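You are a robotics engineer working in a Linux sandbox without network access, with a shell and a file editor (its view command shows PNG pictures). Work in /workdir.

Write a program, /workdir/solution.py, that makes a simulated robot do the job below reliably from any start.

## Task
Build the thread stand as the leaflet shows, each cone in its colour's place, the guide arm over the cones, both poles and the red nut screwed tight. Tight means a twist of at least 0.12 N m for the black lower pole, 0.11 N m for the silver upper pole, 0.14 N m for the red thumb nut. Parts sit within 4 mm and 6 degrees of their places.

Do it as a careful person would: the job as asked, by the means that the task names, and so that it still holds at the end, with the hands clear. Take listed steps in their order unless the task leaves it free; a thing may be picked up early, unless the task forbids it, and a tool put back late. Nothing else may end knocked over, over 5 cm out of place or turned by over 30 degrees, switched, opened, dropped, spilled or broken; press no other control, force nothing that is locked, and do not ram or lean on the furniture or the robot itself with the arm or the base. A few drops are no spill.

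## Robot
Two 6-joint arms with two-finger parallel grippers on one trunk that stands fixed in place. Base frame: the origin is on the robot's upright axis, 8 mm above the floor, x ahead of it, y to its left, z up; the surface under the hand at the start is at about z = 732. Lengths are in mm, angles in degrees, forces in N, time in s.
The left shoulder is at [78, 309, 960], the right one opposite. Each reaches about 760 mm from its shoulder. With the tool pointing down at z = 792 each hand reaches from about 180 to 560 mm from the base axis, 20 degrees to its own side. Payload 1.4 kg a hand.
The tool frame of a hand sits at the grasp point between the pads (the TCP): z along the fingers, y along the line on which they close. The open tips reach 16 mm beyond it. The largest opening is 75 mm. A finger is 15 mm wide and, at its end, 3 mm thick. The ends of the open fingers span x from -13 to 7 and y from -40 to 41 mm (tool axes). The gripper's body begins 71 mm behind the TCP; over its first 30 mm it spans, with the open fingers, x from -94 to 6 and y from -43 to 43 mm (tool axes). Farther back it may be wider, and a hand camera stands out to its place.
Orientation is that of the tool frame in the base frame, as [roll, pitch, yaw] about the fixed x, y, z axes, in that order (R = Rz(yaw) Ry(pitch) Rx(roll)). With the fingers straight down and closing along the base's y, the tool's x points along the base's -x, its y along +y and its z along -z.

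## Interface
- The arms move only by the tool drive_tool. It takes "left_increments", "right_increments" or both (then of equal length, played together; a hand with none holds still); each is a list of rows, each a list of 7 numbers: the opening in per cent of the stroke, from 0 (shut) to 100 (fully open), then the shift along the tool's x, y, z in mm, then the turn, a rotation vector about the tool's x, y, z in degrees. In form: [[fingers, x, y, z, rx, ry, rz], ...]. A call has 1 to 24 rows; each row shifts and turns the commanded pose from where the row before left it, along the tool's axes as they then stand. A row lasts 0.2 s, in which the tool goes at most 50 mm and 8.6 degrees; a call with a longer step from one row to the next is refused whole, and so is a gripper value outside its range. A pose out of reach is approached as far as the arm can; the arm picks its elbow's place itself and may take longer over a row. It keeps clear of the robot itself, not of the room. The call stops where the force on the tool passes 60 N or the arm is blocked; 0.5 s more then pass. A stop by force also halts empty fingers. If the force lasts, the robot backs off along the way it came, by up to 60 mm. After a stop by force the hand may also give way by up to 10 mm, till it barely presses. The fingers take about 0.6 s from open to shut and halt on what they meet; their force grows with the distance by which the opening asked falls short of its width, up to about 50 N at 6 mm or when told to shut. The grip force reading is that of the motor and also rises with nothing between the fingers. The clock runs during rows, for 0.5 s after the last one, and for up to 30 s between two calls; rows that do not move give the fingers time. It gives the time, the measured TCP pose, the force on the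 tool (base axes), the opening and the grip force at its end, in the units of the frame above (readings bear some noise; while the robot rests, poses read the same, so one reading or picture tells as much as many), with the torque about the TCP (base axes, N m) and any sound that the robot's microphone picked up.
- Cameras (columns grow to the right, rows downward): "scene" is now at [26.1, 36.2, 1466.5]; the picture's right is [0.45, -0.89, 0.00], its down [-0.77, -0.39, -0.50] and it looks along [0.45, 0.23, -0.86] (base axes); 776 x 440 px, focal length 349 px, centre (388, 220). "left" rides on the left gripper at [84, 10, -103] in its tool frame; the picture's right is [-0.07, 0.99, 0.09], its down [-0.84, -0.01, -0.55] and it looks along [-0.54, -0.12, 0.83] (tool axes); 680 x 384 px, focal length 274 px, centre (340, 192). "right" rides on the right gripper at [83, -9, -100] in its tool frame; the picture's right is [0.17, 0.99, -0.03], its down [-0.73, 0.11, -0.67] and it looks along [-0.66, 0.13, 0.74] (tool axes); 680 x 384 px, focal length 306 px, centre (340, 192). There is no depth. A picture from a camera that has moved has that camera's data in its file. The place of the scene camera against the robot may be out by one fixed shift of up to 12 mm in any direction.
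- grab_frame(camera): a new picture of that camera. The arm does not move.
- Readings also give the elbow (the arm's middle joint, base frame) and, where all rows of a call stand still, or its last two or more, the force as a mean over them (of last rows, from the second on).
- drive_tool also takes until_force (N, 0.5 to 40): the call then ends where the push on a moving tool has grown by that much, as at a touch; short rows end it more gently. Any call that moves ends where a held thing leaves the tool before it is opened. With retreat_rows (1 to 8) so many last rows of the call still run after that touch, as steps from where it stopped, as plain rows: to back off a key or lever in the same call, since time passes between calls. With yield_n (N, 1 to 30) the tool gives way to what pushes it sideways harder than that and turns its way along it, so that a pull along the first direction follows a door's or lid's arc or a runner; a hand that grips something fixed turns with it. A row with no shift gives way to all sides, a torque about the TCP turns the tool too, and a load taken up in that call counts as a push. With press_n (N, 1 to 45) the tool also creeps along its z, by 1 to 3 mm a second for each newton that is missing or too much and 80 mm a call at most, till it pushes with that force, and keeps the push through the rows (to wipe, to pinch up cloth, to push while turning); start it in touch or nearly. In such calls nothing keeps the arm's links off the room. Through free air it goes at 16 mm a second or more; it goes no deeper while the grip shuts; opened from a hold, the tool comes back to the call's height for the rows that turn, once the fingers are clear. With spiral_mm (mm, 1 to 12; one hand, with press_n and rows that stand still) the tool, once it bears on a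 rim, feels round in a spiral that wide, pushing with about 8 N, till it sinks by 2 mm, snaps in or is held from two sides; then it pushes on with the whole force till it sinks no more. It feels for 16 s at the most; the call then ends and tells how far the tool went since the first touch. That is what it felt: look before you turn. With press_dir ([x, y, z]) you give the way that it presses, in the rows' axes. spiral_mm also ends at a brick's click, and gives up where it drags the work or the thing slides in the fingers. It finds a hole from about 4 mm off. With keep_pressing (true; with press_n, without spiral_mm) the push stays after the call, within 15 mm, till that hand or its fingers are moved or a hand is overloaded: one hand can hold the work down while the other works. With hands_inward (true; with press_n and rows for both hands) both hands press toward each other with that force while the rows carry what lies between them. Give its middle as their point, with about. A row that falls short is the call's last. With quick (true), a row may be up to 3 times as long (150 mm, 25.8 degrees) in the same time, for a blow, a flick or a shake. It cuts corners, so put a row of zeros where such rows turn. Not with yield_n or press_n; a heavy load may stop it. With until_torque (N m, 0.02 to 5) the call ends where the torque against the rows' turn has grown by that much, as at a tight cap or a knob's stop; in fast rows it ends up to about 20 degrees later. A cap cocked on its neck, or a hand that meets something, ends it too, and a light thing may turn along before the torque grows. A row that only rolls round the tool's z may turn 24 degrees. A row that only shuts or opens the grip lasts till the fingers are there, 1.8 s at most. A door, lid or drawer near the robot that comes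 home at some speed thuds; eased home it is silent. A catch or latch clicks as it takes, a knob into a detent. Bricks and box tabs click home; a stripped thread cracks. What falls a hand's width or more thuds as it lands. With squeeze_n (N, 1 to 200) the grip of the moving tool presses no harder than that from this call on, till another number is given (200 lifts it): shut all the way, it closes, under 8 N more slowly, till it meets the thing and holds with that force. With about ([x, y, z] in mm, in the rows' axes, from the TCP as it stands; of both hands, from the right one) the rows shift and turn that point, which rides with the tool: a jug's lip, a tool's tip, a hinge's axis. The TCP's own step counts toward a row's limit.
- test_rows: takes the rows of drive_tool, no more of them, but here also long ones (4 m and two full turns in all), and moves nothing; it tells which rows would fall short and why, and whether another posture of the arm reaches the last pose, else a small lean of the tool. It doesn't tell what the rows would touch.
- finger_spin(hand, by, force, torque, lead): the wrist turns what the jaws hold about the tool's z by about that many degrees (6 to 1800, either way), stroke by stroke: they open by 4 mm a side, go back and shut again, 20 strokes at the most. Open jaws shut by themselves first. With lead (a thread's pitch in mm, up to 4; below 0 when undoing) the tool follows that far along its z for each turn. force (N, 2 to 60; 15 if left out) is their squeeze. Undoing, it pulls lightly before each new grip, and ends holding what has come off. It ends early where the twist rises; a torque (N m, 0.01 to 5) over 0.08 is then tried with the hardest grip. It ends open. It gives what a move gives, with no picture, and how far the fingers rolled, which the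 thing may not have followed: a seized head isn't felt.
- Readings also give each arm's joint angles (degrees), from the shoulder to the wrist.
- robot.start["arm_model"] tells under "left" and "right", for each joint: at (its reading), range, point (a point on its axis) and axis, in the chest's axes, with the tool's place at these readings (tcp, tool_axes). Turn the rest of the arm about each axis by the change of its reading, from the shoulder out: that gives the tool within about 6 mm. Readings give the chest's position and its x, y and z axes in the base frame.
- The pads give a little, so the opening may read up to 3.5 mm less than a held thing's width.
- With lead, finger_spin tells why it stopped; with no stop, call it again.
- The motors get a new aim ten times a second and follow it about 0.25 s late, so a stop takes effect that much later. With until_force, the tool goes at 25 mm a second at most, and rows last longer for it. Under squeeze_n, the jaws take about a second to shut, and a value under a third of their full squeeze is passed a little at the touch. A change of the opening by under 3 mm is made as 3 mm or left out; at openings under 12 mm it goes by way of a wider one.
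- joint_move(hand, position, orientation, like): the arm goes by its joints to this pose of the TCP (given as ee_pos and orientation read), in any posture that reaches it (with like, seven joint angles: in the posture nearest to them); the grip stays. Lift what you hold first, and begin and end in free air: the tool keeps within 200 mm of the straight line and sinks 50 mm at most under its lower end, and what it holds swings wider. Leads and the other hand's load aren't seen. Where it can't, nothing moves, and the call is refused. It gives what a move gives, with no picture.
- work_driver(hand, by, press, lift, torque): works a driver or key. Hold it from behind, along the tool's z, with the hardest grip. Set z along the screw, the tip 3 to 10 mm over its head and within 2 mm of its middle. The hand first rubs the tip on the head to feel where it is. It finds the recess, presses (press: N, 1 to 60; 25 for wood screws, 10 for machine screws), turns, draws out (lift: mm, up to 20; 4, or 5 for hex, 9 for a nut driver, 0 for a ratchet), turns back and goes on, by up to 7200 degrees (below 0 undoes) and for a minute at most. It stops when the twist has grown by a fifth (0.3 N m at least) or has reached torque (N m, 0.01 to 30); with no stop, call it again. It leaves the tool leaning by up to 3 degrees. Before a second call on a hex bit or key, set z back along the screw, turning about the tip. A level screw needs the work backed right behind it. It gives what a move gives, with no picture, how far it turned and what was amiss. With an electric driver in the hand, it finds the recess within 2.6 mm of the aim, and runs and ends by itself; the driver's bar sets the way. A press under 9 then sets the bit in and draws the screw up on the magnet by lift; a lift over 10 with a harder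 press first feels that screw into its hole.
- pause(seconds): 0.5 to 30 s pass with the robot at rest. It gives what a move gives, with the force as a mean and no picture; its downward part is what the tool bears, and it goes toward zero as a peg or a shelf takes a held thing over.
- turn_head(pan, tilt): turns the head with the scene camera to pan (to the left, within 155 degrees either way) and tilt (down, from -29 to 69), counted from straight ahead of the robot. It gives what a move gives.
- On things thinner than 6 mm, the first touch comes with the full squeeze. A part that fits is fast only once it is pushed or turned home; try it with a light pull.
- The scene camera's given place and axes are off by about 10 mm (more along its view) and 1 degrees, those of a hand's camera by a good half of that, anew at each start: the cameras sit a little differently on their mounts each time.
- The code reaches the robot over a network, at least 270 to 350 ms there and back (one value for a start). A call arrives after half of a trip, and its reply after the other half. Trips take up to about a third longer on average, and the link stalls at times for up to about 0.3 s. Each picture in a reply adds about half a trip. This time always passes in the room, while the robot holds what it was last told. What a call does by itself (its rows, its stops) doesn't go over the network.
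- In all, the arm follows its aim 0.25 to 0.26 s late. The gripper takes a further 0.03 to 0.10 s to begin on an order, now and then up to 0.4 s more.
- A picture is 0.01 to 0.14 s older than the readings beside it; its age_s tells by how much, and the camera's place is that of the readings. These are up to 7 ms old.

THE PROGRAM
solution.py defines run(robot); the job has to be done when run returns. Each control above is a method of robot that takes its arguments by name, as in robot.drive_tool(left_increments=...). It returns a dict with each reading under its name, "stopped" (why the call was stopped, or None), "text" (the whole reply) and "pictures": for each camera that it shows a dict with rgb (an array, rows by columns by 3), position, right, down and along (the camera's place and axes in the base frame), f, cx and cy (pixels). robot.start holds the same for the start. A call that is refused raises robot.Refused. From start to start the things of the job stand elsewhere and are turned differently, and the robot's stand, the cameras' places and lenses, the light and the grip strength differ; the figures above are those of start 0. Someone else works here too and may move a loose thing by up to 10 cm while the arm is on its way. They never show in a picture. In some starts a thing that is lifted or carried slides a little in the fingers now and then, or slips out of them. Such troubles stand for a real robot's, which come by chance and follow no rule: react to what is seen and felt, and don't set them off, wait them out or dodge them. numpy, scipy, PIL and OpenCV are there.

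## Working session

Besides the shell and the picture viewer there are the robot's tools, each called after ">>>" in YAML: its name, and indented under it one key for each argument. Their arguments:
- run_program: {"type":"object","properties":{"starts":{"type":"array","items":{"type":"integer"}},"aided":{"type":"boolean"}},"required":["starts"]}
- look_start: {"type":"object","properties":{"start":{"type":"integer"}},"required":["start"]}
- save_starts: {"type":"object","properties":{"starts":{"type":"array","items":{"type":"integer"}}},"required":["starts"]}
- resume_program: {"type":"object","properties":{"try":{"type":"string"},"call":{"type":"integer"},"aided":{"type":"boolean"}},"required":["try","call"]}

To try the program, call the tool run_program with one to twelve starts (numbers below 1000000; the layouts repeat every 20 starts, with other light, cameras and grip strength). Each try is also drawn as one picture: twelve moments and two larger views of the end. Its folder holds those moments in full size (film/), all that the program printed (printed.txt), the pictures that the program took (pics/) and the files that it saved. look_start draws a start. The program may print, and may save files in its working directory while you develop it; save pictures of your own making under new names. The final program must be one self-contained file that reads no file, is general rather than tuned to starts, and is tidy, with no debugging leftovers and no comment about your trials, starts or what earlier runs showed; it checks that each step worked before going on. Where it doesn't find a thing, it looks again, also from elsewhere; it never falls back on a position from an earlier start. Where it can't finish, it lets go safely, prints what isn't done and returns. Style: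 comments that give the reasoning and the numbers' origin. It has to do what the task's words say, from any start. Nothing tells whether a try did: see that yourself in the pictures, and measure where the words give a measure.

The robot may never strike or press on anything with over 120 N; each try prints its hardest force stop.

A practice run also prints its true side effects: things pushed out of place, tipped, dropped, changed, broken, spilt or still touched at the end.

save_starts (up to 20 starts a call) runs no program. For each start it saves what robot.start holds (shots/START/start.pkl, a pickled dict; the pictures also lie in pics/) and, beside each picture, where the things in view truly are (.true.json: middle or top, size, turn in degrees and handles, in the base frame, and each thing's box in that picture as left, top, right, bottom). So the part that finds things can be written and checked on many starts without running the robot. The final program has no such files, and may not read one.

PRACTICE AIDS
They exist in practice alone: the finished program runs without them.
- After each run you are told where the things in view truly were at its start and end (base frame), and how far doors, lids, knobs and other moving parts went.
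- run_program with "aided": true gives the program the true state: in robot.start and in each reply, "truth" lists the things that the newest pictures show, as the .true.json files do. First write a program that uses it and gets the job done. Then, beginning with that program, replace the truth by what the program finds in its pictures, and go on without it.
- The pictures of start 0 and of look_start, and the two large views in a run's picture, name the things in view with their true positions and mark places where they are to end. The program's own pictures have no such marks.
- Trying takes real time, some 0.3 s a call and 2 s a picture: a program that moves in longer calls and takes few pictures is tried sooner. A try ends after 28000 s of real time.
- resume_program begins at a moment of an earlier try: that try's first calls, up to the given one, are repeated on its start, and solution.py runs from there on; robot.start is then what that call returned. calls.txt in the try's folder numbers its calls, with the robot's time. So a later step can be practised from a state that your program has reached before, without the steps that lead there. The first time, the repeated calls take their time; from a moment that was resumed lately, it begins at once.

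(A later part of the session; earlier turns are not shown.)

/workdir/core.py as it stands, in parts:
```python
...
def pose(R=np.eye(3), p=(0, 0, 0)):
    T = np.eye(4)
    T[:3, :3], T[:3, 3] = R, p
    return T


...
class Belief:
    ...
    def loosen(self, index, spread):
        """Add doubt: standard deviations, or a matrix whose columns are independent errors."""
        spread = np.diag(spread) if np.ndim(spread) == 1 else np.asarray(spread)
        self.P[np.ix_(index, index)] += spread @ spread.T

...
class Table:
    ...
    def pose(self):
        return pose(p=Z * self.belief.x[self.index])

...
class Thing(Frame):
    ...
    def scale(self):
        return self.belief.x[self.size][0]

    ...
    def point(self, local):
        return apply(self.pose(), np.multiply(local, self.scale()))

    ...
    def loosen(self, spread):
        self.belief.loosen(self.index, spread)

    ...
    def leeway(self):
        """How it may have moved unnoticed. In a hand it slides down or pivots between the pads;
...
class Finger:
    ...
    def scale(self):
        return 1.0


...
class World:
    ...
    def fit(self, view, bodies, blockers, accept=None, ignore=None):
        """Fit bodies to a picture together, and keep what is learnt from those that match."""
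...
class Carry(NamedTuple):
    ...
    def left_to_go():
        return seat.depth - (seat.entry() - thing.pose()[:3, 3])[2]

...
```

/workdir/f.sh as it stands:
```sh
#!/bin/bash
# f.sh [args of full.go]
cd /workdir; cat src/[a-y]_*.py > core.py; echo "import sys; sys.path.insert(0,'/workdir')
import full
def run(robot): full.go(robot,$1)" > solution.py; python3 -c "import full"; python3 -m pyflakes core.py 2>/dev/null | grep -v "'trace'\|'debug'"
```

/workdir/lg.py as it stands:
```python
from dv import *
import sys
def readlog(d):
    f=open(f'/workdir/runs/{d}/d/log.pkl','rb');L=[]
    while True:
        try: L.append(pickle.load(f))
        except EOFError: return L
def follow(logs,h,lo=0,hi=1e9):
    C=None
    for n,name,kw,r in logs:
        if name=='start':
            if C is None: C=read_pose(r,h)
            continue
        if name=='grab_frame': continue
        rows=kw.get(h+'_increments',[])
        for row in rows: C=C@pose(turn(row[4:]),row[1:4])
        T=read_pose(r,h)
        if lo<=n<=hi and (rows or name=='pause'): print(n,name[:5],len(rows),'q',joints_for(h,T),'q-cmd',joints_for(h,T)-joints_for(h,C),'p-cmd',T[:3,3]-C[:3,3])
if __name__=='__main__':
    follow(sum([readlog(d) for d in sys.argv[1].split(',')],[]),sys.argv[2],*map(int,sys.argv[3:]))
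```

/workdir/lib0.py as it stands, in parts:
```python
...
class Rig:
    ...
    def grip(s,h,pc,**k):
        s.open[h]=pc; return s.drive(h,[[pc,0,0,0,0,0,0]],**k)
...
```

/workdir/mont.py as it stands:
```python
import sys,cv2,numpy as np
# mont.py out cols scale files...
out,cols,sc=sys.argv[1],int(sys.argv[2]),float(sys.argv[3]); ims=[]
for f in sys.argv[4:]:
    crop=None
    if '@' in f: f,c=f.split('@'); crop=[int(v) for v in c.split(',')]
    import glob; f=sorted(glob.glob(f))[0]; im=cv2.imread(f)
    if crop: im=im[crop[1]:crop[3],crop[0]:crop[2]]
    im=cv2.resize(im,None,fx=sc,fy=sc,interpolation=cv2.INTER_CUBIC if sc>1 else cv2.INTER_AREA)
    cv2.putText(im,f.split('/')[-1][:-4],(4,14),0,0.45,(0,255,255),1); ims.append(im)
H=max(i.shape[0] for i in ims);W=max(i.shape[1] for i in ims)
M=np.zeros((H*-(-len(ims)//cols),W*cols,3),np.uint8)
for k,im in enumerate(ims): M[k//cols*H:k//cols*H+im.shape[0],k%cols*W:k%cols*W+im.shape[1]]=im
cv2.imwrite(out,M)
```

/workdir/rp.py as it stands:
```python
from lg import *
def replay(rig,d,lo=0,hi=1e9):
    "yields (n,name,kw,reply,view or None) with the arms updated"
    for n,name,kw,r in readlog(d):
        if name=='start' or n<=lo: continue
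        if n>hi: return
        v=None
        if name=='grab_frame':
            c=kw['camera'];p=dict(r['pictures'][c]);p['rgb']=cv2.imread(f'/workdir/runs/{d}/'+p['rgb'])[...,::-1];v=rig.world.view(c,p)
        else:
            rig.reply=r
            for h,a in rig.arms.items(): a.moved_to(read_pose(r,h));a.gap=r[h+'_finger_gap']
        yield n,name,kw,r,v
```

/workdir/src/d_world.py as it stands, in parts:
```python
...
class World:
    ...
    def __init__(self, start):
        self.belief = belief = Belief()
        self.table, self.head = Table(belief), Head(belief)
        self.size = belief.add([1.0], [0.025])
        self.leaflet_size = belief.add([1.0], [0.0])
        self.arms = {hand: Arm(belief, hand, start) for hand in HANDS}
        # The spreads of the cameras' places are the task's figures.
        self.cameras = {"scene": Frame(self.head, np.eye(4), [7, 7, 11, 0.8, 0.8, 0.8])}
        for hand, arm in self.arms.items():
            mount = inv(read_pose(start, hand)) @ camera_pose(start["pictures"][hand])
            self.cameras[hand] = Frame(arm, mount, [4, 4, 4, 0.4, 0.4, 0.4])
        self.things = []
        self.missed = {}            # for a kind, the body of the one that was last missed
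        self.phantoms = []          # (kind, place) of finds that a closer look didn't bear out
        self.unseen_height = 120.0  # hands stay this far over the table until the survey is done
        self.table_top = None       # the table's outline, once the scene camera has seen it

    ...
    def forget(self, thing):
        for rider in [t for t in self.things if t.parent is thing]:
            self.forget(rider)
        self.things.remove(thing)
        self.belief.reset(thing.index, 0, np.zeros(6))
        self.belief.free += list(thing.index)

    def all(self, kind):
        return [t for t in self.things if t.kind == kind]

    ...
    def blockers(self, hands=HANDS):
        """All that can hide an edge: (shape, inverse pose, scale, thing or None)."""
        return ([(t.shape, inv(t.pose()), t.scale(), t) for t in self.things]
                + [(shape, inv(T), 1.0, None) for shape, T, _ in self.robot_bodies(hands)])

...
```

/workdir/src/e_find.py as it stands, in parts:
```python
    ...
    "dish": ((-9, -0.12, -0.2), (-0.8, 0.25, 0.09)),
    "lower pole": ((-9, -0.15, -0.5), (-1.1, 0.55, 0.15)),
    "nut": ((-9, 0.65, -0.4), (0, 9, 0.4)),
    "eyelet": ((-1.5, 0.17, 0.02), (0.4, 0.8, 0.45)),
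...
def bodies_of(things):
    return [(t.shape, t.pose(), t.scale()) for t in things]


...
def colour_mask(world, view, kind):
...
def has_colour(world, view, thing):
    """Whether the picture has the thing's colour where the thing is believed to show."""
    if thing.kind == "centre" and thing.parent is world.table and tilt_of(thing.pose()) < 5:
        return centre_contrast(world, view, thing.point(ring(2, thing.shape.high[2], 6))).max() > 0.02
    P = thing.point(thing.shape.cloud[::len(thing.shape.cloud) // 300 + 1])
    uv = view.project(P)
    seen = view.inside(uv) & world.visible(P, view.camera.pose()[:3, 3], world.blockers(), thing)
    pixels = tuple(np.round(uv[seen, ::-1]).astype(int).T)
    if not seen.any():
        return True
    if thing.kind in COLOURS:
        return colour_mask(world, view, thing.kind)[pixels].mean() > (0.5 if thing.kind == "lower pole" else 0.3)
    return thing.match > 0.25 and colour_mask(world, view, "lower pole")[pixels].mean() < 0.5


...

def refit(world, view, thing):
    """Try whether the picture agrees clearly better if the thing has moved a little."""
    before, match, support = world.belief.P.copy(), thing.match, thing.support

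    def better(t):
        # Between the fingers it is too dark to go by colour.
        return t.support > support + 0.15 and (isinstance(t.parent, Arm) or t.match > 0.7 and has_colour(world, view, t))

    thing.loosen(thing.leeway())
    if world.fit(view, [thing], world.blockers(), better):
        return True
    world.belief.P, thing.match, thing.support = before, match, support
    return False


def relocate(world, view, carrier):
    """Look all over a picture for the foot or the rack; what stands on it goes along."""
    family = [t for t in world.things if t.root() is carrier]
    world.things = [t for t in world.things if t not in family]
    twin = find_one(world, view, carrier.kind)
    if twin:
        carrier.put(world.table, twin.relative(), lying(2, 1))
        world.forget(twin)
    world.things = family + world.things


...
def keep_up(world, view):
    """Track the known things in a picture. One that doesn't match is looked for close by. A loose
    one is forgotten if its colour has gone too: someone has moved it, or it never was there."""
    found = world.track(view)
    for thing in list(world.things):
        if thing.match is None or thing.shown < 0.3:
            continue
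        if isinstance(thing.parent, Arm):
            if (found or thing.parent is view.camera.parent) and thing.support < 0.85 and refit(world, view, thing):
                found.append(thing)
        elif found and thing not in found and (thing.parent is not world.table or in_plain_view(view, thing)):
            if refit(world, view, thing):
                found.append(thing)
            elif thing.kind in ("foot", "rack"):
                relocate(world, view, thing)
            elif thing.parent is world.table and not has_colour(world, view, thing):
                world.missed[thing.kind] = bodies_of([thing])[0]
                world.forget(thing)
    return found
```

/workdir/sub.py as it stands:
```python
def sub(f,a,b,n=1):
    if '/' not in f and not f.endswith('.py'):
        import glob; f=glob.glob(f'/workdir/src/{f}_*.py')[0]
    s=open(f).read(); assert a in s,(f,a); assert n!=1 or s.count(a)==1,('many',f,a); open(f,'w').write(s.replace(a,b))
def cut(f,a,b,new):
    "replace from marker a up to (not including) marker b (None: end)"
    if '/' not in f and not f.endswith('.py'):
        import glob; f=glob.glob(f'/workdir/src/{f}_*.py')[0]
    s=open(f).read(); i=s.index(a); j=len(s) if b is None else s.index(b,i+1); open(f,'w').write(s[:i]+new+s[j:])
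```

```bash
cd /workdir && cat src/i_skills.py
```

```text
# ----------------------------------------------------------------------------
# Taking, setting down, inserting and screwing.
# ----------------------------------------------------------------------------
def check_hold(rig, hand):
    """The pads give, so the opening reads up to 3.5 mm less than the part's width."""
    thing = rig.world.held(hand)
    if thing and rig.arms[hand].gap < GRIPS[thing.kind].width * 0.8 - 3.5:
        rig.world.forget(thing)
        raise Trouble("the %s slipped out of the fingers" % thing.kind)


def reach_for(rig, hand, thing, tool):
    """Bring the open fingers round a part, looking at it on the way. tool() is the pose for it."""
    world, gap, planned = rig.world, GRIPS[thing.kind].gap, tool()
    rig.park(OTHER[hand])
    rig.fingers(hand, gap)
    if not thing.built:
        look_at(rig, hand, thing, 30, 260)
    for attempt in range(4):
        if thing not in world.things or apart(planned, tool())[0] > 20:
            raise Trouble("the %s is no longer where it was" % thing.kind)
        aim = backed_off(tool())
        rig.go(hand, aim)
        view = rig.look(hand)
        if thing not in view.found and not attempt:
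            if not confirm(rig, hand, thing) and thing in world.things and not thing.built:
                world.forget(thing)
        elif thing in world.things and apart(aim, backed_off(tool()))[0] < 4:
            break
    if thing not in world.things or Room(world, hand, [thing], True).along([backed_off(tool()), tool()], gap) < 1:
        raise Trouble("the way to the %s isn't free" % thing.kind)
    if rig.line(hand, between(backed_off(tool()), tool(), 0.3), tool(), step=8):
        raise Trouble("the hand met something beside the %s" % thing.kind)
    rig.look(hand)
    if thing not in world.things:
        raise Trouble("the %s is no longer where it was" % thing.kind)
    rig.settle(hand, tool(), 0.8, 0.9)


def grasp(rig, hand, thing):
    """Shut slowly at first; at full speed, the pad that arrives first flicks a light part aside."""
    for squeeze in (6, GRIPS[thing.kind].squeeze):
        rig.fingers(hand, 0, squeeze_n=squeeze)


def take(rig, thing, carry):
    hold, grip = carry.hold, GRIPS[thing.kind]
    hand, arm, yaw = hold.hand, rig.arms[hold.hand], carry.source.ways[hold][1]

    def tool():
        stance = min(stances(thing.pose(), arm.root), key=lambda stance: abs(wrap(stance[0] - yaw)))
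        return hold.tool(thing, thing.pose(), *stance)

    reach_for(rig, hand, thing, tool)
    grasp(rig, hand, thing)
    # The pads centre the part between them.
    local = inv(arm.pose()) @ thing.pose()
    local[1, 3] -= apply(local, (thing.axis + Z * hold.height) * thing.scale())[1]
    thing.put(arm, local, np.zeros(6))
    thing.loosen(thing.doubt(Z * 8, (0.5, 0.2, 0.5), (0.6, 1.0, 0.6)))
    rig.holds[hand] = hold
    check_hold(rig, hand)
    stopped = rig.line(hand, shifted(arm.pose(), Z * grip.lift), step=7)
    check_hold(rig, hand)
    if stopped:
        raise Trouble("the %s doesn't come free" % thing.kind)


def over(thing, T, yaw, lean=0.0):
    """The tool pose that brings a held part to T. A round part may head any way, so the hand heads to yaw."""
    local = thing.relative()
    axis = local[:3, 2]
    across = unit(Y - axis * axis[1])
    R = turn(Z * yaw) @ turn(Y * lean) @ np.array([np.cross(across, axis), across, axis])
    if thing.kind == "guide arm":
        R = turn(Z * (heading(T[:3, 0]) - heading(R @ local[:3, 0]))) @ R
    mouth = thing.axis * thing.scale()
    return pose(R, apply(T, mouth) - R @ apply(local, mouth))


def let_go(rig, hand, parent, T):
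    """Open the fingers and draw back; the part stays on parent, about at T."""
    thing = rig.world.held(hand)
    rig.relax(hand)
    rig.fingers(hand, GRIPS[thing.kind].gap)
    thing.put(parent, inv(parent.pose()) @ T, lying(0, thing.kind in CARRIERS or on_its_side(T)))
    thing.loosen(thing.leeway())
    withdraw(rig, hand)


def withdraw(rig, hand):
    rig.line(hand, backed_off(rig.arms[hand].pose()), step=8)


def set_down(rig, hand, stop):
    """Put the held part on the table."""
    world, thing = rig.world, rig.world.held(hand)

    def aim(up):
        T = over(thing, stop.pose, *stop.ways[rig.holds[hand]][1:])
        lowest = apply(T, [*apply(thing.relative(), thing.shape.cloud * thing.scale()), *TIP_CORNERS])[:, 2].min()
        return shifted(T, Z * (world.table_z() + up - lowest))

    rig.go(hand, aim(25))
    rig.look(hand)
    rig.line(hand, aim(5), step=6)
    rig.settle(hand, aim(4), 2, 2)
    rig.line(hand, aim(-2.5), step=2, touching=True)
    check_hold(rig, hand)
    let_go(rig, hand, world.table, stop.pose)
    rig.look(hand)


def insert(rig, hand, seat, yaw):
    """Line the held part up over its seat, and lower it until it rests there. Returns the cameras that see it."""
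    world, arm, thing = rig.world, rig.arms[hand], rig.world.held(hand)

    def aim(sunk, aside=0.0):
        return shifted(over(thing, seat.pose(thing, sunk), yaw), aside)

    def sunk():
        return (seat.entry() - thing.point(thing.axis))[2]

    def lower(to, aside, step):
        rig.line(hand, aim(to, aside), step=step, touching=True, until_force=22)
        trace(rig, hand, "lower %.0f" % to, thing, seat)

    def stir(to, aside):
        """Circle and rock while pushing; that frees a part that is cocked in the mouth. It ends turning clockwise."""
        T = aim(to, aside)
        rig.line(hand, *[shifted(turned(T, Z * -4 * np.sin(a * RAD), seat.entry()), turn(Z * a) @ X * 1.3)
                         for a in range(0, 720, 60)], T, step=3, touching=True)
        trace(rig, hand, "stir %.0f" % to, thing, seat)

    def look():
        check_hold(rig, hand)
        return [t for camera in cameras for t in rig.look(camera).found]

    def across(y, p, d):
        return abs(abs(wrap(y - yaw)) - 90) / 2 + abs(p - 25) / 2 + d / 4

    rig.go(hand, aim(-18))
    if seat.on.kind == "spindle":
        seat.on.loosen(0.5 * seat.on.leeway()[:, 3:])       # it rocks in its hole
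    # The hand's own camera can't tell how far out the part is; the other one, from the side, can.
    way = [body for T in (aim(seat.free), aim(seat.free / 2), backed_off(aim(seat.free)))
           for body in world.arm_bodies(hand, arm.solve(T), STROKE)]
    cameras = [hand]
    if thing.kind not in CONES and watch(rig, OTHER[hand], seat.entry() + Z * 2, across, way):
        cameras.append(OTHER[hand])
    for attempt in range(7):
        if seat.on not in look() and seat.on.kind in CARRIERS:
            raise Trouble("the %s isn't where it was" % seat.on.kind)
        # Later tries go round the first aim, in case the pictures are a little off.
        aside = 0.55 * np.sqrt(max(attempt - 1, 0)) * turn(Z * (yaw + 137.5 * attempt)) @ X
        rig.line(hand, aim(-5, aside), step=5, until_force=22)
        rig.look(hand)
        rig.settle(hand, aim(-3, aside), 0.6)
        trace(rig, hand, "hover", thing, seat)
        # A part that is caught on the rim seems to sink by up to 3 mm, as the arm bends.
        lower(min(seat.free + 3, 6.5), aside, 2)
        if sunk() < 3.8:
            stir(min(seat.free + 3, 6.5), aside)
        if seat.free > 5 and sunk() > 3.8:
            # It follows a leaning spindle, which is where it should be at the bottom.
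            aside = level(seat.on.point(seat.at - Z * seat.free) - seat.entry())
            if seat.free > 25:
                lower(seat.free - 12, aside, 5)
                rig.aims.pop(hand, None)        # what it lacks here is sag, not pressure
            lower(seat.free + 3.5, aside, 3)
            if seat.free - 12 < sunk() < seat.free - 1:
                stir(min(seat.free + 3.5, sunk() + 9), aside)
        rig.relax(hand)
        look()
        trace(rig, hand, "rest", thing, seat)
        beside = norm(level(seat.entry() - thing.point(thing.axis))) * (seat.free < 10)
        if -np.clip(0.45 * seat.free, 1.3, 3) < sunk() - seat.free < 2.5 + 0.1 * seat.free and beside < 2:
            return cameras
        if thing.kind in THREADS:
            # A light pull tells whether the thread has taken; a long one would drag the stand along.
            before = sunk()
            rig.line(hand, shifted(arm.pose(), Z * 5), step=2, touching=True)
            look()
            trace(rig, hand, "pulled", thing, seat)
            fast = sunk() > before - 1.2
            rig.relax(hand)
            if fast:
                return cameras
        rig.line(hand, shifted(arm.pose(), Z * (max(sunk(), 0) + 9)), step=5)
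    raise Trouble("the %s doesn't find its seat" % thing.kind)


def leave(rig, hand, seat, cameras):
    """Let go of a part in its seat, and see that it stays there."""
    world, thing = rig.world, rig.world.held(hand)
    T = seat.pose(thing, seat.free)
    thing.built = True
    let_go(rig, hand, seat.on.root(), T)
    if seat.free > 10:      # it went down so far on its pin that it can't have come off
        rig.look(hand)
        trace(rig, hand, "left", thing, seat)
        return
    thing.loosen(lying(1.5, height=1))
    seen = [thing in rig.look(camera).found for camera in cameras]
    trace(rig, hand, "left", thing, seat)
    if not any(seen) and not confirm(rig, hand, thing):
        world.forget(thing)
        raise Trouble("the %s doesn't show in its seat" % thing.kind)
    if norm((thing.pose() - seat.pose(thing, seat.free))[:3, 3] * (1, 1, thing.kind not in THREADS)) > 2.8:
        thing.built = False
        raise Trouble("the %s sits beside its seat" % thing.kind)


def twist(rig, hand, thing, by, down=0.0, **options):
    """Turn the hand clockwise about a part's axis. Returns the torque against it at the end, in N m."""
    T, about, count = shifted(rig.arms[hand].pose(), -Z * down), thing.pose()[:3, 3], int(abs(by) / 7) + 1
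    rig.line(hand, *[turned(T, -Z * by * (i + 1) / count, about) for i in range(count)], touching=down > 0, **options)
    lever = rig.arms[hand].pose()[:3, 3] - about
    return rig.reply[hand + "_ft_torque"][2] + np.cross(lever / 1000, rig.reply[hand + "_force"])[2]


LEAD = 1.25         # mm a turn: the studs are M8
TIGHT = 0.2         # N m beyond the arm's friction: the task's 0.11 to 0.14, and room for the reading's error
DRAG = 0.7          # degrees by which tightening the nut takes the guide arm along


def screw(rig, thing, seat, short=-np.inf):
    """Turn a part that sits on its thread until it is down and tight, or only until it is short mm from that."""
    grip, strokes = GRIPS[thing.kind], plan_strokes(rig.world, thing)
    if strokes is None:
        raise Trouble("no hand can turn the %s" % thing.kind)
    hold, first, last = strokes
    hand, arm, friction = hold.hand, rig.arms[hold.hand], seat.friction
    debug("strokes", strokes)

    def tool():
        return hold.tool(thing, thing.pose(), first)

    def left_to_go():
        return seat.depth - (seat.entry() - thing.pose()[:3, 3])[2]

    def regrip(sunk):
        rig.relax(hand)
        rig.fingers(hand, grip.width + 13)
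        twist(rig, hand, thing, wrap(yaw_of(arm.pose()) - first))
        thing.local = shifted(thing.local, -Z * np.clip(left_to_go(), 0, sunk))
        thing.loosen(lying(0, height=0.3))
        rig.look(hand)
        rig.settle(hand, tool(), 1.2, 1.6)

    def tighten():
        """A stop on torque lets the arm spring back, which can undo the thread. So end with
        small steps that only go forward; the pads slip before anything can strip."""
        twists = []
        while len(twists) < 8 and (len(twists) < 2 or min(twists[-2:]) < 1.4 * TIGHT):
            twists.append(twist(rig, hand, thing, 5) - np.median(friction))
        debug(" final", np.array(twists), left_to_go(), np.median(friction))
        return sorted(twists[-4:])[-2] > TIGHT

    reach_for(rig, hand, thing, tool)
    lead, squeeze, stalls, idle = LEAD * (first - last) / 360, grip.squeeze, 2 * thing.tight, 0
    for stroke in range(int((left_to_go() + 3) / lead) + 3):
        if left_to_go() < short:
            break
        if not stroke:
            grasp(rig, hand, thing)
        if rig.fingers(hand, 0, squeeze_n=squeeze) < 0.8 * grip.width - 3.5:
            raise Trouble("the %s isn't between the fingers" % thing.kind)
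        if (stalls > 1 or idle > 3) and left_to_go() < 2:
            if tighten():
                thing.tight = True
                thing.put(thing.parent, inv(thing.parent.pose()) @ seat.pose(thing, seat.depth), lying(0.2, 0, 0.3, 0.2))
                break
            squeeze, stalls = squeeze + 8, 1
            regrip(0)
            continue
        # A light push lets the thread take.
        torque = twist(rig, hand, thing, first - last, 3.0 * (stroke < 2 and left_to_go() > 2), until_torque=0.25)
        stalls = stalls + 1 if rig.reply["stopped"] or torque > np.median(friction) + TIGHT else 0
        debug(" stroke", stroke, "%.2f %.1f" % (torque, left_to_go()), thing.match, rig.reply["stopped"])
        idle += left_to_go() < 0.1
        if not stalls and left_to_go() > 1:
            friction.append(torque)
        regrip(lead)
    else:
        raise Trouble("the %s doesn't get tight" % thing.kind)
    rig.fingers(hand, grip.gap)
    withdraw(rig, hand)


def skew(guide):
    """How far the guide arm's bar is turned from the row of cones."""
    return wrap(heading(guide.relative()[:3, 0]))


def square(rig, guide):
    """The guide arm swings freely until the nut is tight. If it stands askew, shut the fingers
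    lightly where its bar or its spoke should be. At its ends, a degree makes 2 mm."""
    world = rig.world
    hand = min(HANDS, key=lambda hand: norm(guide.pose()[:3, 3] - ROOTS[hand]))
    for _ in range(5):
        rig.park(OTHER[hand])
        guide.loosen(guide.leeway()[:, 5:])
        guide.steady = False
        if not confirm(rig, hand, guide):
            guide.loosen(4 * guide.leeway()[:, 5:])
            raise Trouble("the guide arm doesn't show over the cones")
        debug(" skew", skew(guide))
        if abs(skew(guide) - DRAG) < 1.1:
            return
        T = turned(guide.pose(), -Z * np.clip(skew(guide) - DRAG, -15, 15), guide.point(guide.axis))
        rooms = {hand: Room(world, hand, close_work=True) for hand in HANDS}
        pinches = [(hand, tool_at(apply(T, at), heading(T[:3, 0]) + spin + back, pitch, 6))
                   for at, spin in (((0, -8, 2), 90), ((-70, -36.8, 2), 0), ((70, -36.8, 2), 0))
                   for hand, back, pitch in itertools.product(HANDS, (0, 180), (24, 36, 48))]
        costs = [access_cost(rooms[hand], tool, STROKE, 10) for hand, tool in pinches]
        if min(costs) == np.inf:
            break
        hand, tool = pinches[np.argmin(costs)]
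        rig.park(OTHER[hand])
        rig.fingers(hand, STROKE)
        rig.go(hand, backed_off(tool))
        rig.line(hand, tool, step=8)
        rig.settle(hand, tool, 0.5)
        for opening in (55, 40, 28, 0, 45):
            rig.fingers(hand, opening, squeeze_n=6)
        withdraw(rig, hand)
    if abs(skew(guide)) > 3:
        raise Trouble("the guide arm stays askew")
```

```bash
cd /workdir && cat sub.py sv.py svall.py sm.py ckl.py x.sh rec.py; echo ----; cat dv.py; ls runs | tail -20; du -sh runs; df -h /workdir | tail -1
```

```text
def sub(f,a,b,n=1):
    if '/' not in f and not f.endswith('.py'):
        import glob; f=glob.glob(f'/workdir/src/{f}_*.py')[0]
    s=open(f).read(); assert a in s,(f,a); assert n!=1 or s.count(a)==1,('many',f,a); open(f,'w').write(s.replace(a,b))
def cut(f,a,b,new):
    "replace from marker a up to (not including) marker b (None: end)"
    if '/' not in f and not f.endswith('.py'):
        import glob; f=glob.glob(f'/workdir/src/{f}_*.py')[0]
    s=open(f).read(); i=s.index(a); j=len(s) if b is None else s.index(b,i+1); open(f,'w').write(s[:i]+new+s[j:])
"""re-run the survey's perception on logged pictures with the present code"""
from rp import *
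import core
def resurvey(d,hi=50,cb=None):
    L=readlog(d);s=dict(L[0][3]);s['pictures']={c:dict(p,rgb=cv2.imread(f'/workdir/runs/{d}/'+p['rgb'])[...,::-1]) for c,p in s['pictures'].items()}
    class R: start=s
    rig=Rig(R);w=rig.world
    v=w.view('scene',s['pictures']['scene']);find_table(w,v)
    if find_one(w,v,'foot'): find_leaflet(w,v)
    matched={'left':0,'right':0};fing={'left':0,'right':0};heads=0
    for n,name,kw,r,v in replay(rig,d,0,hi):
        if v is None: continue
        c=kw['camera']
        if c=='scene':
            heads+=1
            if heads>3: w.unseen_height=0
            else: find_table(w,v)
            v.found=keep_up(w,v);find_missing(w,v)
        elif w.unseen_height:
            if fing[c]==0 and L[n+1][1]=='drive_tool' and len(L[n+1][2].get(c+'_increments',[]))==1: w.fit_fingers(v,c);fing[c]=1;continue
            if fing[c]==1: w.fit_fingers(v,c);fing[c]=2
            v.found=keep_up(w,v);matched[c]+=len(v.found)>1
            if matched[c]>2: find_missing(w,v)
        else:
            v.found=keep_up(w,v)
            if v.found: find_missing(w,v)
        if cb: cb(n,c,w,v,r)
    return rig
if __name__=='__main__':
    def cb(n,c,w,v,r):
        k=w.one('rack')
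        print(n,c[0],len(v.found),*[f"{t.kind[:5]} {apply(inv(k.pose()),t.pose()[:3,3]).round()} {t.match and round(t.match,2)}" for t in w.things if t.kind in ('lower pole','upper pole','nut') and k])
        cv2.imwrite(f'/tmp/v{d[-3:]}_{n}.jpg',overlay(w,v))
    for d in sys.argv[1:]: print(d);resurvey(d,cb=cb)
from sv import *
for d in sys.argv[1:]:
    O=[];TT={}
    def cb(n,c,w,v,r):
        for t in r.get('truth',[]): TT.setdefault(t['name'],t)
        l=w.one('leaflet')
        if l and (c=='scene' or not w.unseen_height):
            ok=c=='scene' or w.fit(v,[l],w.blockers());o=read_colour_order(w,v);O.append((''.join(x[0] for x in o) if o else '-')+('' if ok else '!'))
    t0=time.process_time();w=resurvey(d,52,cb=cb).world;l=w.one('leaflet');g=w.one('guide arm');off=g.point(g.shape.middle)-TT['green guide arm']['centre'] if g else 0
    print(d[-3:],round(time.process_time()-t0),l and '%.2f %.2f'%(l.scale(),l.match or 0),*O,'lack',[k for k,n in KIT.items() if len(w.all(k))<n],'unsteady',[t.kind for t in w.things if not t.steady and t.kind in KIT],[(NAME[k][:3],round(norm(w.one(NAME[k]).point(SHAPES[NAME[k]].middle)-off-TT[k]['centre']))) for k in ('black lower pole','silver upper pole','red thumb nut') if k in TT and w.one(NAME[k])],flush=True)
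"""one line per step: attempts, troubles"""
import sys,re,glob
for d in sys.argv[1:]:
  for f in sorted(glob.glob(f'/workdir/runs/{d}*/d/out.txt')):
    out=[];h=s=p=k=0;ex=[]
    for l in open(f):
        h+=' hover' in l;s+=' stir' in l;p+=' pulled' in l;k+=' stroke ' in l
        if '!!' in l: ex.append('!'+l.split()[0]+l.split(':')[-1].rstrip())
        if ' final' in l: ex.append('F'+re.sub(r'\s+',' ',l[l.index('['):l.index(']')+1]).replace('0.','.'))
        if ' skew' in l: ex.append('sk%.1f'%float(l.split()[-1]))
        if 'Error' in l or 'Trouble:' in l or 'NoWay:' in l: ex.append(l.strip()[:80])
        if '== done' in l:
            w=l.split();name=w[3]+(w[5][:3] if len(w)>5 and w[4][:2]!='t=' and w[5][:2]!='t=' else '')
            if h>1 or p or ex: out.append(f"{name}@{w[0]}:"+(f'h{h}' if h>1 else '')+(f'p{p}' if p else '')+(f'k{k}' if k else '')+' '.join(ex))
            h=s=p=k=0;ex=[]
    print(f.split('/')[3],' | '.join(out))
import sys; sys.path.insert(0,'/workdir')
from dv import *
def cks(d): return sorted(glob.glob(f'/workdir/runs/{d}/d/ck_*.pkl'),key=lambda f:int(f.split('_')[-1][:-4]))
def ck(d,i):
    n,rig,res=pickle.load(open(cks(d)[i],'rb'))
    for t in rig.world.things: t.shape=SHAPES[t.kind]
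    rig.world.__dict__.setdefault('missed',{})
    return rig,rig.world,res
#!/bin/bash
# x.sh: experiment on stdin -> solution.py importing core
cd /workdir; cat src/[a-y]_*.py > core.py; { echo "import sys; sys.path.insert(0,'/workdir')
from dv import *
from rec import *
import core"; cat; } > solution.py; python3 -c "import ast;ast.parse(open('solution.py').read());import core"
"""practice harness: records calls, saves pictures/overlays, checkpoints"""
import os,pickle,time,cv2,numpy as np
class Rec:
    def __init__(s,robot,n0=0,verbose=False):
        s.robot=robot;s.start=robot.start;s.Refused=robot.Refused;s.n=n0;s.verbose=verbose;os.makedirs('d',exist_ok=True);s.log=open('d/log.pkl','wb');s.dump('start',{},robot.start)
    def dump(s,name,kw,r):
        r=dict(r);P={}
        for c,p in r.get('pictures',{}).items():
            P[c]=dict(p);P[c]['rgb']=f'd/{s.n:04d}_{c}.png';cv2.imwrite(P[c]['rgb'],p['rgb'][...,::-1])
        r['pictures']=P;pickle.dump((s.n,name,kw,r),s.log);s.log.flush()
    def __getattr__(s,name):
        def f(**kw):
            r=getattr(s.robot,name)(**kw);s.n+=1;s.dump(name,kw,r);return r
        return f
def save(rig,name):
    robot=rig.robot;rig.robot=None;pickle.dump((robot.n,rig),open(f'd/ck_{name}.pkl','wb'));rig.robot=robot;print('checkpoint',name,robot.n)
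def load(robot,path):
    n,rig=pickle.load(open(path,'rb'));rig.robot=Rec(robot,n);return rig
def say(rig,h,tag=''):
    r=rig.reply;extra=[l for l in r['text'].split('\n') if not l.startswith(('left','right','chest','head','t:')) and l.strip()]
    print(rig.robot.n,tag,'p',rig.arms[h].pose()[:3,3]-[0,0,rig.world.table_z()],'F',r[h+'_force'],r[h+'_ft_torque'],'gap',r[h+'_finger_gap'],r[h+'_finger_force'],r['stopped'] or '',' | '.join(extra)[:300])
def show(rig,v,tag=''):
    import dv;cv2.imwrite(f'd/o{rig.robot.n:04d}{tag}.png',dv.overlay(rig.world,v))
----
import os; os.environ['OMP_NUM_THREADS']='1'; os.environ['OPENBLAS_NUM_THREADS']='1'
from core import *
import pickle,glob,time
np.set_printoptions(precision=2,suppress=True,linewidth=170)
NAME={'steel spindle':'spindle','black cone dish':'dish','white cone centre':'centre','teal thread cone':'teal cone','orange thread cone':'orange cone','cream thread cone':'cream cone','green guide arm':'guide arm','pink thread eyelet':'eyelet','black lower pole':'lower pole','silver upper pole':'upper pole','parts rack':'rack','thread stand foot':'foot','red thumb nut':'nut'}
def overlay(w,v,sc=2):
    im=cv2.resize(v.rgb[...,::-1].astype(np.uint8),None,fx=sc,fy=sc,interpolation=cv2.INTER_CUBIC);B=w.blockers()
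    for t in w.things:
        o=w.outline(v,t,B)
        if o:
            for u in v.project(t.point(o.points)): cv2.circle(im,tuple(np.round(((u+.5)*sc-.5)*8).astype(int).tolist()),6,(0,255,255) if (t.match or 0)>=.55 else (0,0,255),-1,cv2.LINE_AA,3)
    return im
def compare(w,T):
    E=[];miss=[]
    for t in T:
        c=[x.point(x.shape.middle)-t['centre'] for x in w.all(NAME[t['name']])]
        e=min(c,key=norm) if c else None
        if e is None or norm(e)>45: miss.append(NAME[t['name']])
        else: E.append(e)
    return np.array(E),miss
014_start0
015_start0
016_start101
016_start102
016_start103
016_start104
016_start105
016_start106
016_start107
016_start108
017_start109
017_start110
017_start111
017_start112
017_start113
017_start114
017_start115
017_start116
017_start117
017_start118
4.5G	runs
/dev/vda        252G  8.3G   73G  11% /
```

```bash
cd /workdir && rm -rf src_bak4 && cp -r src src_bak4 && cat > p.py <<'E'
from sub import *
# 1 colours
sub('e','"lower pole": ((-9, -0.15, -0.5), (-1.1, 0.55, 0.15)),','"lower pole": ((-9, -0.15, -0.5), (-0.95, 0.55, 0.15)),')
sub('e','"nut": ((-9, 0.65, -0.4), (0, 9, 0.4)),','"nut": ((-9, 0.65, -0.55), (0, 9, 0.4)),')
sub('e','''[pixels].mean() > (0.5 if thing.kind == "lower pole" else 0.3)
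    return thing.match > 0.25 and colour_mask(world, view, "lower pole")[pixels].mean() < 0.5''','''[pixels].mean() > 0.3
    return thing.match > 0.25 and colour_mask(world, view, "lower pole")[pixels].mean() < 0.35''')
# 3 refit
cut('e','def refit(','def relocate(','''def refit(world, view, thing):
    """Try whether the picture agrees clearly better if the thing has moved a little.
    In a hand it may have slid farther; to believe that takes a still better fit."""
    before, match, support = world.belief.P, thing.match, thing.support
    held = isinstance(thing.parent, Arm)

    def better(t):
        # Between the fingers it is too dark to go by colour.
        return t.support > support + gain and (held or t.match > 0.7 and has_colour(world, view, t))

    for width, gain in ((1, 0.15), (2.7, 0.3))[:1 + (held and support < 0.65)]:
        world.belief.P = before.copy()
        thing.loosen(width * thing.leeway())
        if world.fit(view, [thing], world.blockers(), better):
            return True
    world.belief.P, thing.match, thing.support = before, match, support
    return False


''')
sub('e','''                world.missed[thing.kind] = bodies_of([thing])[0]
                world.forget(thing)
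''','''                world.miss(thing)
''')
sub('d','''    def all(self, kind):''','''    def miss(self, thing):
        """Forget a thing that has left its place."""
        self.missed[thing.kind] = thing.shape, thing.pose(), thing.scale()
        self.forget(thing)

    def dismiss(self, thing):
        """Forget a find that a closer look didn't bear out, and don't be fooled by it again."""
        self.phantoms.append((thing.kind, thing.point(thing.shape.middle)))
        if thing in self.things:
            self.forget(thing)

    def all(self, kind):''')
sub('d',"# (kind, place) of finds that a closer look didn't bear out","# (kind, place) of dismissed finds")
# 5 screw
sub('i','range(int((left_to_go() + 3) / lead) + 3)','range(int((max(left_to_go(), 0) + 6) / lead) + 6)')
sub('i','squeeze, stalls = squeeze + 8, 1','squeeze, stalls, idle = grip.squeeze + 8, 1, 0')
E
python3 p.py; ./f.sh; (python3 svall.py $(ls runs | grep 016_) > /tmp/s1.txt & python3 svall.py $(ls runs | grep 017_) > /tmp/s2.txt; wait); cat /tmp/s1.txt /tmp/s2.txt
```

```text
101 5 0.88 0.00 tco tco tco tco lack [] unsteady [] [('low', 3)]
102 5 0.91 1.00 tco tco tco tco tco tco - lack [] unsteady [] []
103 5 0.99 0.00 tco tco tco tco tco tco lack [] unsteady ['dish', 'upper pole'] [('low', 5), ('upp', 67), ('nut', 4)]
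104 4 0.98 0.00 toc toc toc toc lack [] unsteady ['spindle', 'orange cone', 'dish', 'centre', 'upper pole'] []
105 5 0.99 0.00 cot cot cot cot cot cot lack [] unsteady [] [('low', 1), ('upp', 1)]
106 4 0.99 0.00 toc toc toc toc toc toc lack [] unsteady [] [('low', 7), ('upp', 6), ('nut', 6)]
107 5 0.99 0.00 tco tco tco tco tco tco lack [] unsteady ['eyelet'] [('low', 4)]
108 4 0.95 0.00 tco tco tco tco lack [] unsteady [] [('low', 4)]
109 5 1.01 0.00 tco tco tco tco tco tco tco lack [] unsteady ['nut', 'eyelet'] [('low', 39), ('upp', 1)]
110 5 0.98 0.00 otc otc otc otc otc otc lack [] unsteady ['centre', 'eyelet'] [('low', 2), ('upp', 1)]
111 5 0.89 0.00 tco tco tco tco tco tco lack [] unsteady ['upper pole'] [('low', 3)]
112 5 0.94 0.00 tco tco tco tco tco tco lack [] unsteady ['eyelet'] []
113 5 0.90 0.00 tco tco tco tco tco tco lack [] unsteady ['upper pole'] [('low', 3)]
114 5 1.00 0.00 tco tco tco tco tco tco tco lack [] unsteady [] [('low', 2), ('upp', 2), ('nut', 1)]
115 5 1.00 0.00 toc toc toc toc toc toc toc lack [] unsteady ['eyelet'] [('low', 3), ('upp', 4), ('nut', 4)]
116 6 0.88 0.93 tco tco tco tco tco tco lack [] unsteady ['nut'] []
117 5 0.95 0.95 cot cot cot cot - cot lack [] unsteady ['eyelet'] []
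118 5 0.92 0.00 toc toc toc toc toc toc lack [] unsteady [] [('low', 2)]
```

```bash
cd /workdir && cat st.py; python3 st.py 017 | head -60; grep -h "forgot \[(" runs/01[67]*/d/out.txt | head -40
```

```text
import re,glob,sys,numpy as np
np.set_printoptions(precision=1,suppress=True)
R={}
for f in sum([glob.glob(f'runs/{a}*/d/out.txt') for a in sys.argv[1:]],[]):
    at=[]
    for l in open(f):
        m=re.search(r'(hover|lower|stir|rest) ?\d* \[([^\]]*)\]',l)
        if m:
            v=np.array(m[2].split(),float)
            if m[1]=='hover': at.append({})
            at[-1].setdefault(m[1],v)
        if '== done' in l and at:
            k=l.split('fit_part')[-1].split('t=')[0].split()[-1] if 'fit_part' in l else 'x'
            for i,a in enumerate(at): R.setdefault(k,[]).append((a,i==len(at)-1))
            at=[]
for k,A in R.items():
    A=[x for x in A if 'lower' in x[0]]
    clean=[a for a,ok in A if a['lower'][2]<-3.8]
    print(k,len(A),'clean',len(clean),'drift',np.mean([a['lower']-a['hover'] for a in clean],0) if clean else '',np.std([a['lower']-a['hover'] for a in clean],0) if clean else '')
    if k not in ('cone','x'): print('   blocked:',*[f"{a['hover'][:2]}>{a['lower']}{'+' if ok else '-'}" for a,ok in A if a['lower'][2]>=-3.8][:16])
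pole 17 clean 12 drift [ 0.1  0.  -8.3] [0.9 0.5 1.3]
   blocked: [-0.3  0.3]>[ 0.1  0.2 -3.1]+ [-0.8 -0.9]>[ 1.3 -1.1 -1.2]- [ 0.3 -0.3]>[ 1.1  0.4 -2.2]- [-0.9 -0.2]>[-0.1  0.1 -2.1]+ [-0.4 -0.3]>[ 2.3 -1.  -0.8]-
spindle 27 clean 16 drift [ 2.4  0.2 -7.6] [8.9 1.4 4.7]
   blocked: [ 0. -0.]>[ 4.6 -0.8 -1.8]- [ 0.4 -0. ]>[ 9.1  0.4 -0.4]- [ 0.1 -0.5]>[-0.6  0.4 -1.6]+ [-0.   0.3]>[ 0.1 -0.2 -2.1]- [0.8 0.4]>[-0.1 -1.  -2.6]+ [0.4 0.1]>[ 0.7 -0.5 -3.5]+ [0.  0.5]>[ 9.4 -0.  -0.9]+ [0.3 0.2]>[ 0.1 -0.7 -3. ]+ [0.3 0.1]>[ 3.2 -0.5 -0.1]- [ 0.1 -0.2]>[ 7.4 -1.4 -0.7]- [0.6 0.1]>[ 2.3 -0.8 -1. ]+
dish 21 clean 20 drift [-0.3  0.1 -8.8] [0.8 0.6 1.2]
   blocked: [0.5 0.1]>[-0.6 -0.6 -3.6]+
centre 22 clean 20 drift [-0.5 -0.1 -9. ] [1.2 0.8 1.7]
   blocked: [0.  0.3]>[3.8 2.9 0.4]- [ 0.2 -0.2]>[ 2.6 -2.1 -0.1]-
cone 25 clean 21 drift [-0.7 -0.2 -9.1] [1.1 0.8 1.4]
arm 6 clean 5 drift [ -0.9   0.2 -11.3] [1.  0.8 2.4]
   blocked: [-0.3 -0.4]>[ 1.6 -1.  -0.4]-
nut 5 clean 0 drift  
   blocked: [-0.1  0.1]>[ 1.4 -0.1 -3.7]+ [-0.1 -0.4]>[ 0.1  0.1 -1.4]+ [-0.2 -0.3]>[ 0.  -0.2 -0.5]+ [-0.2 -0.4]>[ 0.7  0.3 -1.7]+ [0.3 0.2]>[ 0.8  0.2 -1.9]+
eyelet 21 clean 16 drift [ 0.7 -0.2 -7.9] [0.9 0.5 1. ]
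   blocked: [0.1 0.3]>[ 9.2  0.7 -1.4]- [-0.1  0.2]>[ 6.4  0.7 -0.8]- [ 0.  -0.4]>[ 7.1 -0.2 -1. ]- [0.1 0.6]>[ 6.9  0.8 -0.8]- [-1.1  0.4]>[ 6.9 -0.2 -1. ]-
412 forgot [('centre', [490.0, 593.0])] found 3
12 forgot [('centre', [569.0, 356.0])] found 11
543 forgot [('centre', [568.0, 354.0])] found 4
177 forgot [('centre', [422.0, 377.0])] found 13
300 forgot [('centre', [662.0, 595.0]), ('centre', [422.0, 377.0])] found 12
319 forgot [('centre', [553.0, -217.0])] found 3
335 forgot [('centre', [392.0, 474.0])] found 13
1114 forgot [('eyelet', [367.0, 4.0])] found 6
30 forgot [('lower pole', [346.0, 868.0])] found 11
375 forgot [('centre', [439.0, 314.0])] found 6
401 forgot [('centre', [440.0, 314.0])] found 6
448 forgot [('cream cone', [378.0, 489.0])] found 19
462 forgot [('eyelet', [402.0, 5.0])] found 13
495 forgot [('centre', [552.0, 396.0]), ('centre', [440.0, 314.0])] found 7
496 forgot [('dish', [622.0, 285.0])] found 11
825 forgot [('eyelet', [401.0, 4.0])] found 7
1228 forgot [('nut', [504.0, 798.0])] found 14
37 forgot [('upper pole', [475.0, -255.0])] found 13
50 forgot [('lower pole', [337.0, 844.0])] found 19
55 forgot [('lower pole', [462.0, -510.0])] found 2
57 forgot [('lower pole', [433.0, -540.0])] found 19
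62 forgot [('lower pole', [448.0, -511.0])] found 2
64 forgot [('lower pole', [430.0, -540.0])] found 19
71 forgot [('lower pole', [593.0, -333.0])] found 13
74 forgot [('lower pole', [501.0, -271.0])] found 19
79 forgot [('lower pole', [452.0, -640.0])] found 2
81 forgot [('lower pole', [433.0, -539.0])] found 19
86 forgot [('lower pole', [453.0, -639.0])] found 2
92 forgot [('lower pole', [431.0, -538.0])] found 6
94 forgot [('lower pole', [502.0, -270.0])] found 19
99 forgot [('lower pole', [452.0, -637.0])] found 2
105 forgot [('lower pole', [434.0, -540.0])] found 6
107 forgot [('lower pole', [502.0, -270.0])] found 19
30 forgot [('centre', [294.0, 313.0])] found 9
48 forgot [('nut', [437.0, -195.0])] found 20
206 forgot [('nut', [427.0, -206.0])] found 9
50 forgot [('lower pole', [329.0, 901.0])] found 19
65 forgot [('lower pole', [892.0, -246.0])] found 20
80 forgot [('lower pole', [911.0, -252.0])] found 20
95 forgot [('lower pole', [919.0, -256.0])] found 20
```

```bash
cd /workdir && python3 sv.py 017_start109 016_start103 2>&1 | cut -c1-200; python3 - <<'E'
from rp import *
for d in ('017_start109','016_start103'):
    TT={}
    for n,name,kw,r in readlog(d)[:60]:
        for t in r.get('truth',[]):
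            if 'pole' in t['name'] or 'rack' in t['name']: TT.setdefault((t['name'],tuple(np.round(t['centre']))),n)
    print(TT)
E
```

```text
017_start109
4 s 1
6 s 15
8 s 15 nut [ 78. -61.   0.] 1.0 lower [-9. 38. 20.] 0.75 upper [-31.  66.  20.] 0.93
12 l 6 nut [ 78. -61.   0.] None lower [-9. 38. 20.] None upper [-31.  66.  20.] None
14 l 5 nut [ 78. -61.   0.] None lower [-9. 38. 20.] None upper [-31.  66.  20.] None
16 l 4 nut [ 78. -61.   0.] None lower [-9. 38. 20.] None upper [-31.  66.  20.] None
18 l 8 nut [ 78. -62.  -0.] None lower [-9. 38. 20.] None upper [-31.  67.  20.] None
20 l 7 nut [ 78. -62.  -0.] None lower [-8. 38. 20.] 0.47 upper [-31.  67.  20.] 0.96
22 l 4 nut [ 79. -62.   0.] None lower [-8. 38. 20.] 0.18 upper [-31.  67.  20.] 0.81
24 l 4 nut [ 79. -62.   0.] None lower [-8. 38. 20.] None upper [-31.  67.  20.] None
31 r 11 nut [ 79. -62.  -0.] None lower [-9. 38. 20.] None upper [-31.  67.  20.] None
33 r 11 nut [ 79. -62.  -0.] None lower [-8. 39. 20.] None upper [-31.  67.  20.] None
35 r 13 nut [ 79. -62.  -0.] None lower [-8. 39. 20.] 0.66 upper [-31.  67.  20.] 0.99
37 r 14 nut [ 79. -62.  -0.] None lower [-8. 39. 20.] 0.3 upper [-31.  67.  20.] 0.96
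39 r 2 nut [ 79. -62.  -0.] None lower [-8. 39. 20.] None upper [-31.  67.  20.] None
41 r 7 nut [ 79. -62.  -0.] None lower [-8. 39. 20.] None upper [-31.  67.  20.] None
43 r 10 nut [ 79. -62.  -0.] None lower [-8. 39. 20.] None upper [-31.  67.  20.] None
47 s 20 nut [ 79. -61.  -0.] None lower [-8. 39. 20.] 0.65 upper [-31.  67.  20.] 0.92
49 l 0 nut [ 79. -61.  -0.] None lower [-8. 39. 20.] None upper [-31.  67.  20.] None
50 s 20 nut [ 79. -61.  -0.] None lower [-8. 39. 20.] 0.68 upper [-31.  67.  20.] 0.92
016_start103
4 s 1 lower [-22.  64.  21.] 0.97 nut [ 69. -53.  21.] 1.0 upper [-36.  61.  21.] 0.57
6 s 20 lower [-22.  65.  21.] 0.92 nut [ 70. -53.  21.] 1.0 upper [-37.  62.  21.] 0.33
8 s 20 lower [-22.  65.  21.] 0.96 nut [ 70. -53.  21.] 1.0 upper [-37.  62.  21.] 0.47
12 l 3 lower [-22.  65.  21.] None nut [ 70. -53.  21.] None upper [-37.  62.  21.] None
14 l 7 lower [-22.  65.  21.] None nut [ 70. -53.  21.] None upper [-37.  61.  21.] None
16 l 7 lower [-22.  65.  21.] None nut [ 70. -53.  21.] None upper [-37.  61.  21.] None
18 l 8 lower [-22.  65.  21.] None nut [ 70. -53.  21.] None upper [-37.  61.  21.] None
20 l 11 lower [-22.  64.  21.] 0.96 nut [ 70. -53.  21.] 0.94 upper [-36.  61.  21.] 0.16
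22 l 2 lower [-22.  64.  21.] None nut [ 70. -53.  21.] None upper [-36.  61.  21.] None
24 l 3 lower [-22.  64.  21.] None nut [ 70. -53.  21.] None upper [-36.  61.  21.] None
31 r 0 lower [-22.  64.  21.] None nut [ 70. -53.  21.] None upper [-36.  61.  21.] None
33 r 9 lower [-22.  64.  21.] None nut [ 70. -53.  21.] None upper [-36.  61.  21.] None
35 r 17 lower [-21.  64.  21.] 1.0 nut [ 70. -53.  21.] None upper [-36.  61.  21.] 0.23
37 r 13 lower [-21.  64.  21.] 0.91 nut [ 70. -53.  21.] 0.91 upper [-22.  63.  21.] 0.73
39 r 3 lower [-21.  64.  21.] None nut [ 70. -53.  21.] None upper [-22.  63.  21.] None
41 r 7 lower [-21.  64.  21.] None nut [ 70. -53.  21.] None upper [-22.  63.  21.] None
43 r 9 lower [-21.  64.  21.] None nut [ 70. -53.  21.] None upper [-22.  63.  21.] None
48 s 20 lower [-21.  64.  21.] 0.88 nut [ 70. -53.  21.] 1.0 upper [-22.  63.  21.] None
50 l 2 lower [-21.  64.  21.] None nut [ 70. -53.  21.] None upper [-22.  63.  21.] None
{('black lower pole', (np.float64(505.0), np.float64(-280.0), np.float64(818.0))): 33, ('silver upper pole', (np.float64(481.0), np.float64(-225.0), np.float64(817.0))): 39}
{('black lower pole', (np.float64(550.0), np.float64(-201.0), np.float64(833.0))): 29, ('silver upper pole', (np.float64(517.0), np.float64(-264.0), np.float64(832.0))): 29}
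```

```bash
cd /workdir && python3 mont.py /tmp/m.jpg 2 1 /tmp/v109_8.jpg@700,150,1300,550 /tmp/v109_35.jpg@400,0,1000,400 /tmp/v103_4.jpg@850,150,1450,550 /tmp/v103_37.jpg@400,0,1000,400
```

```text
(no output)
```

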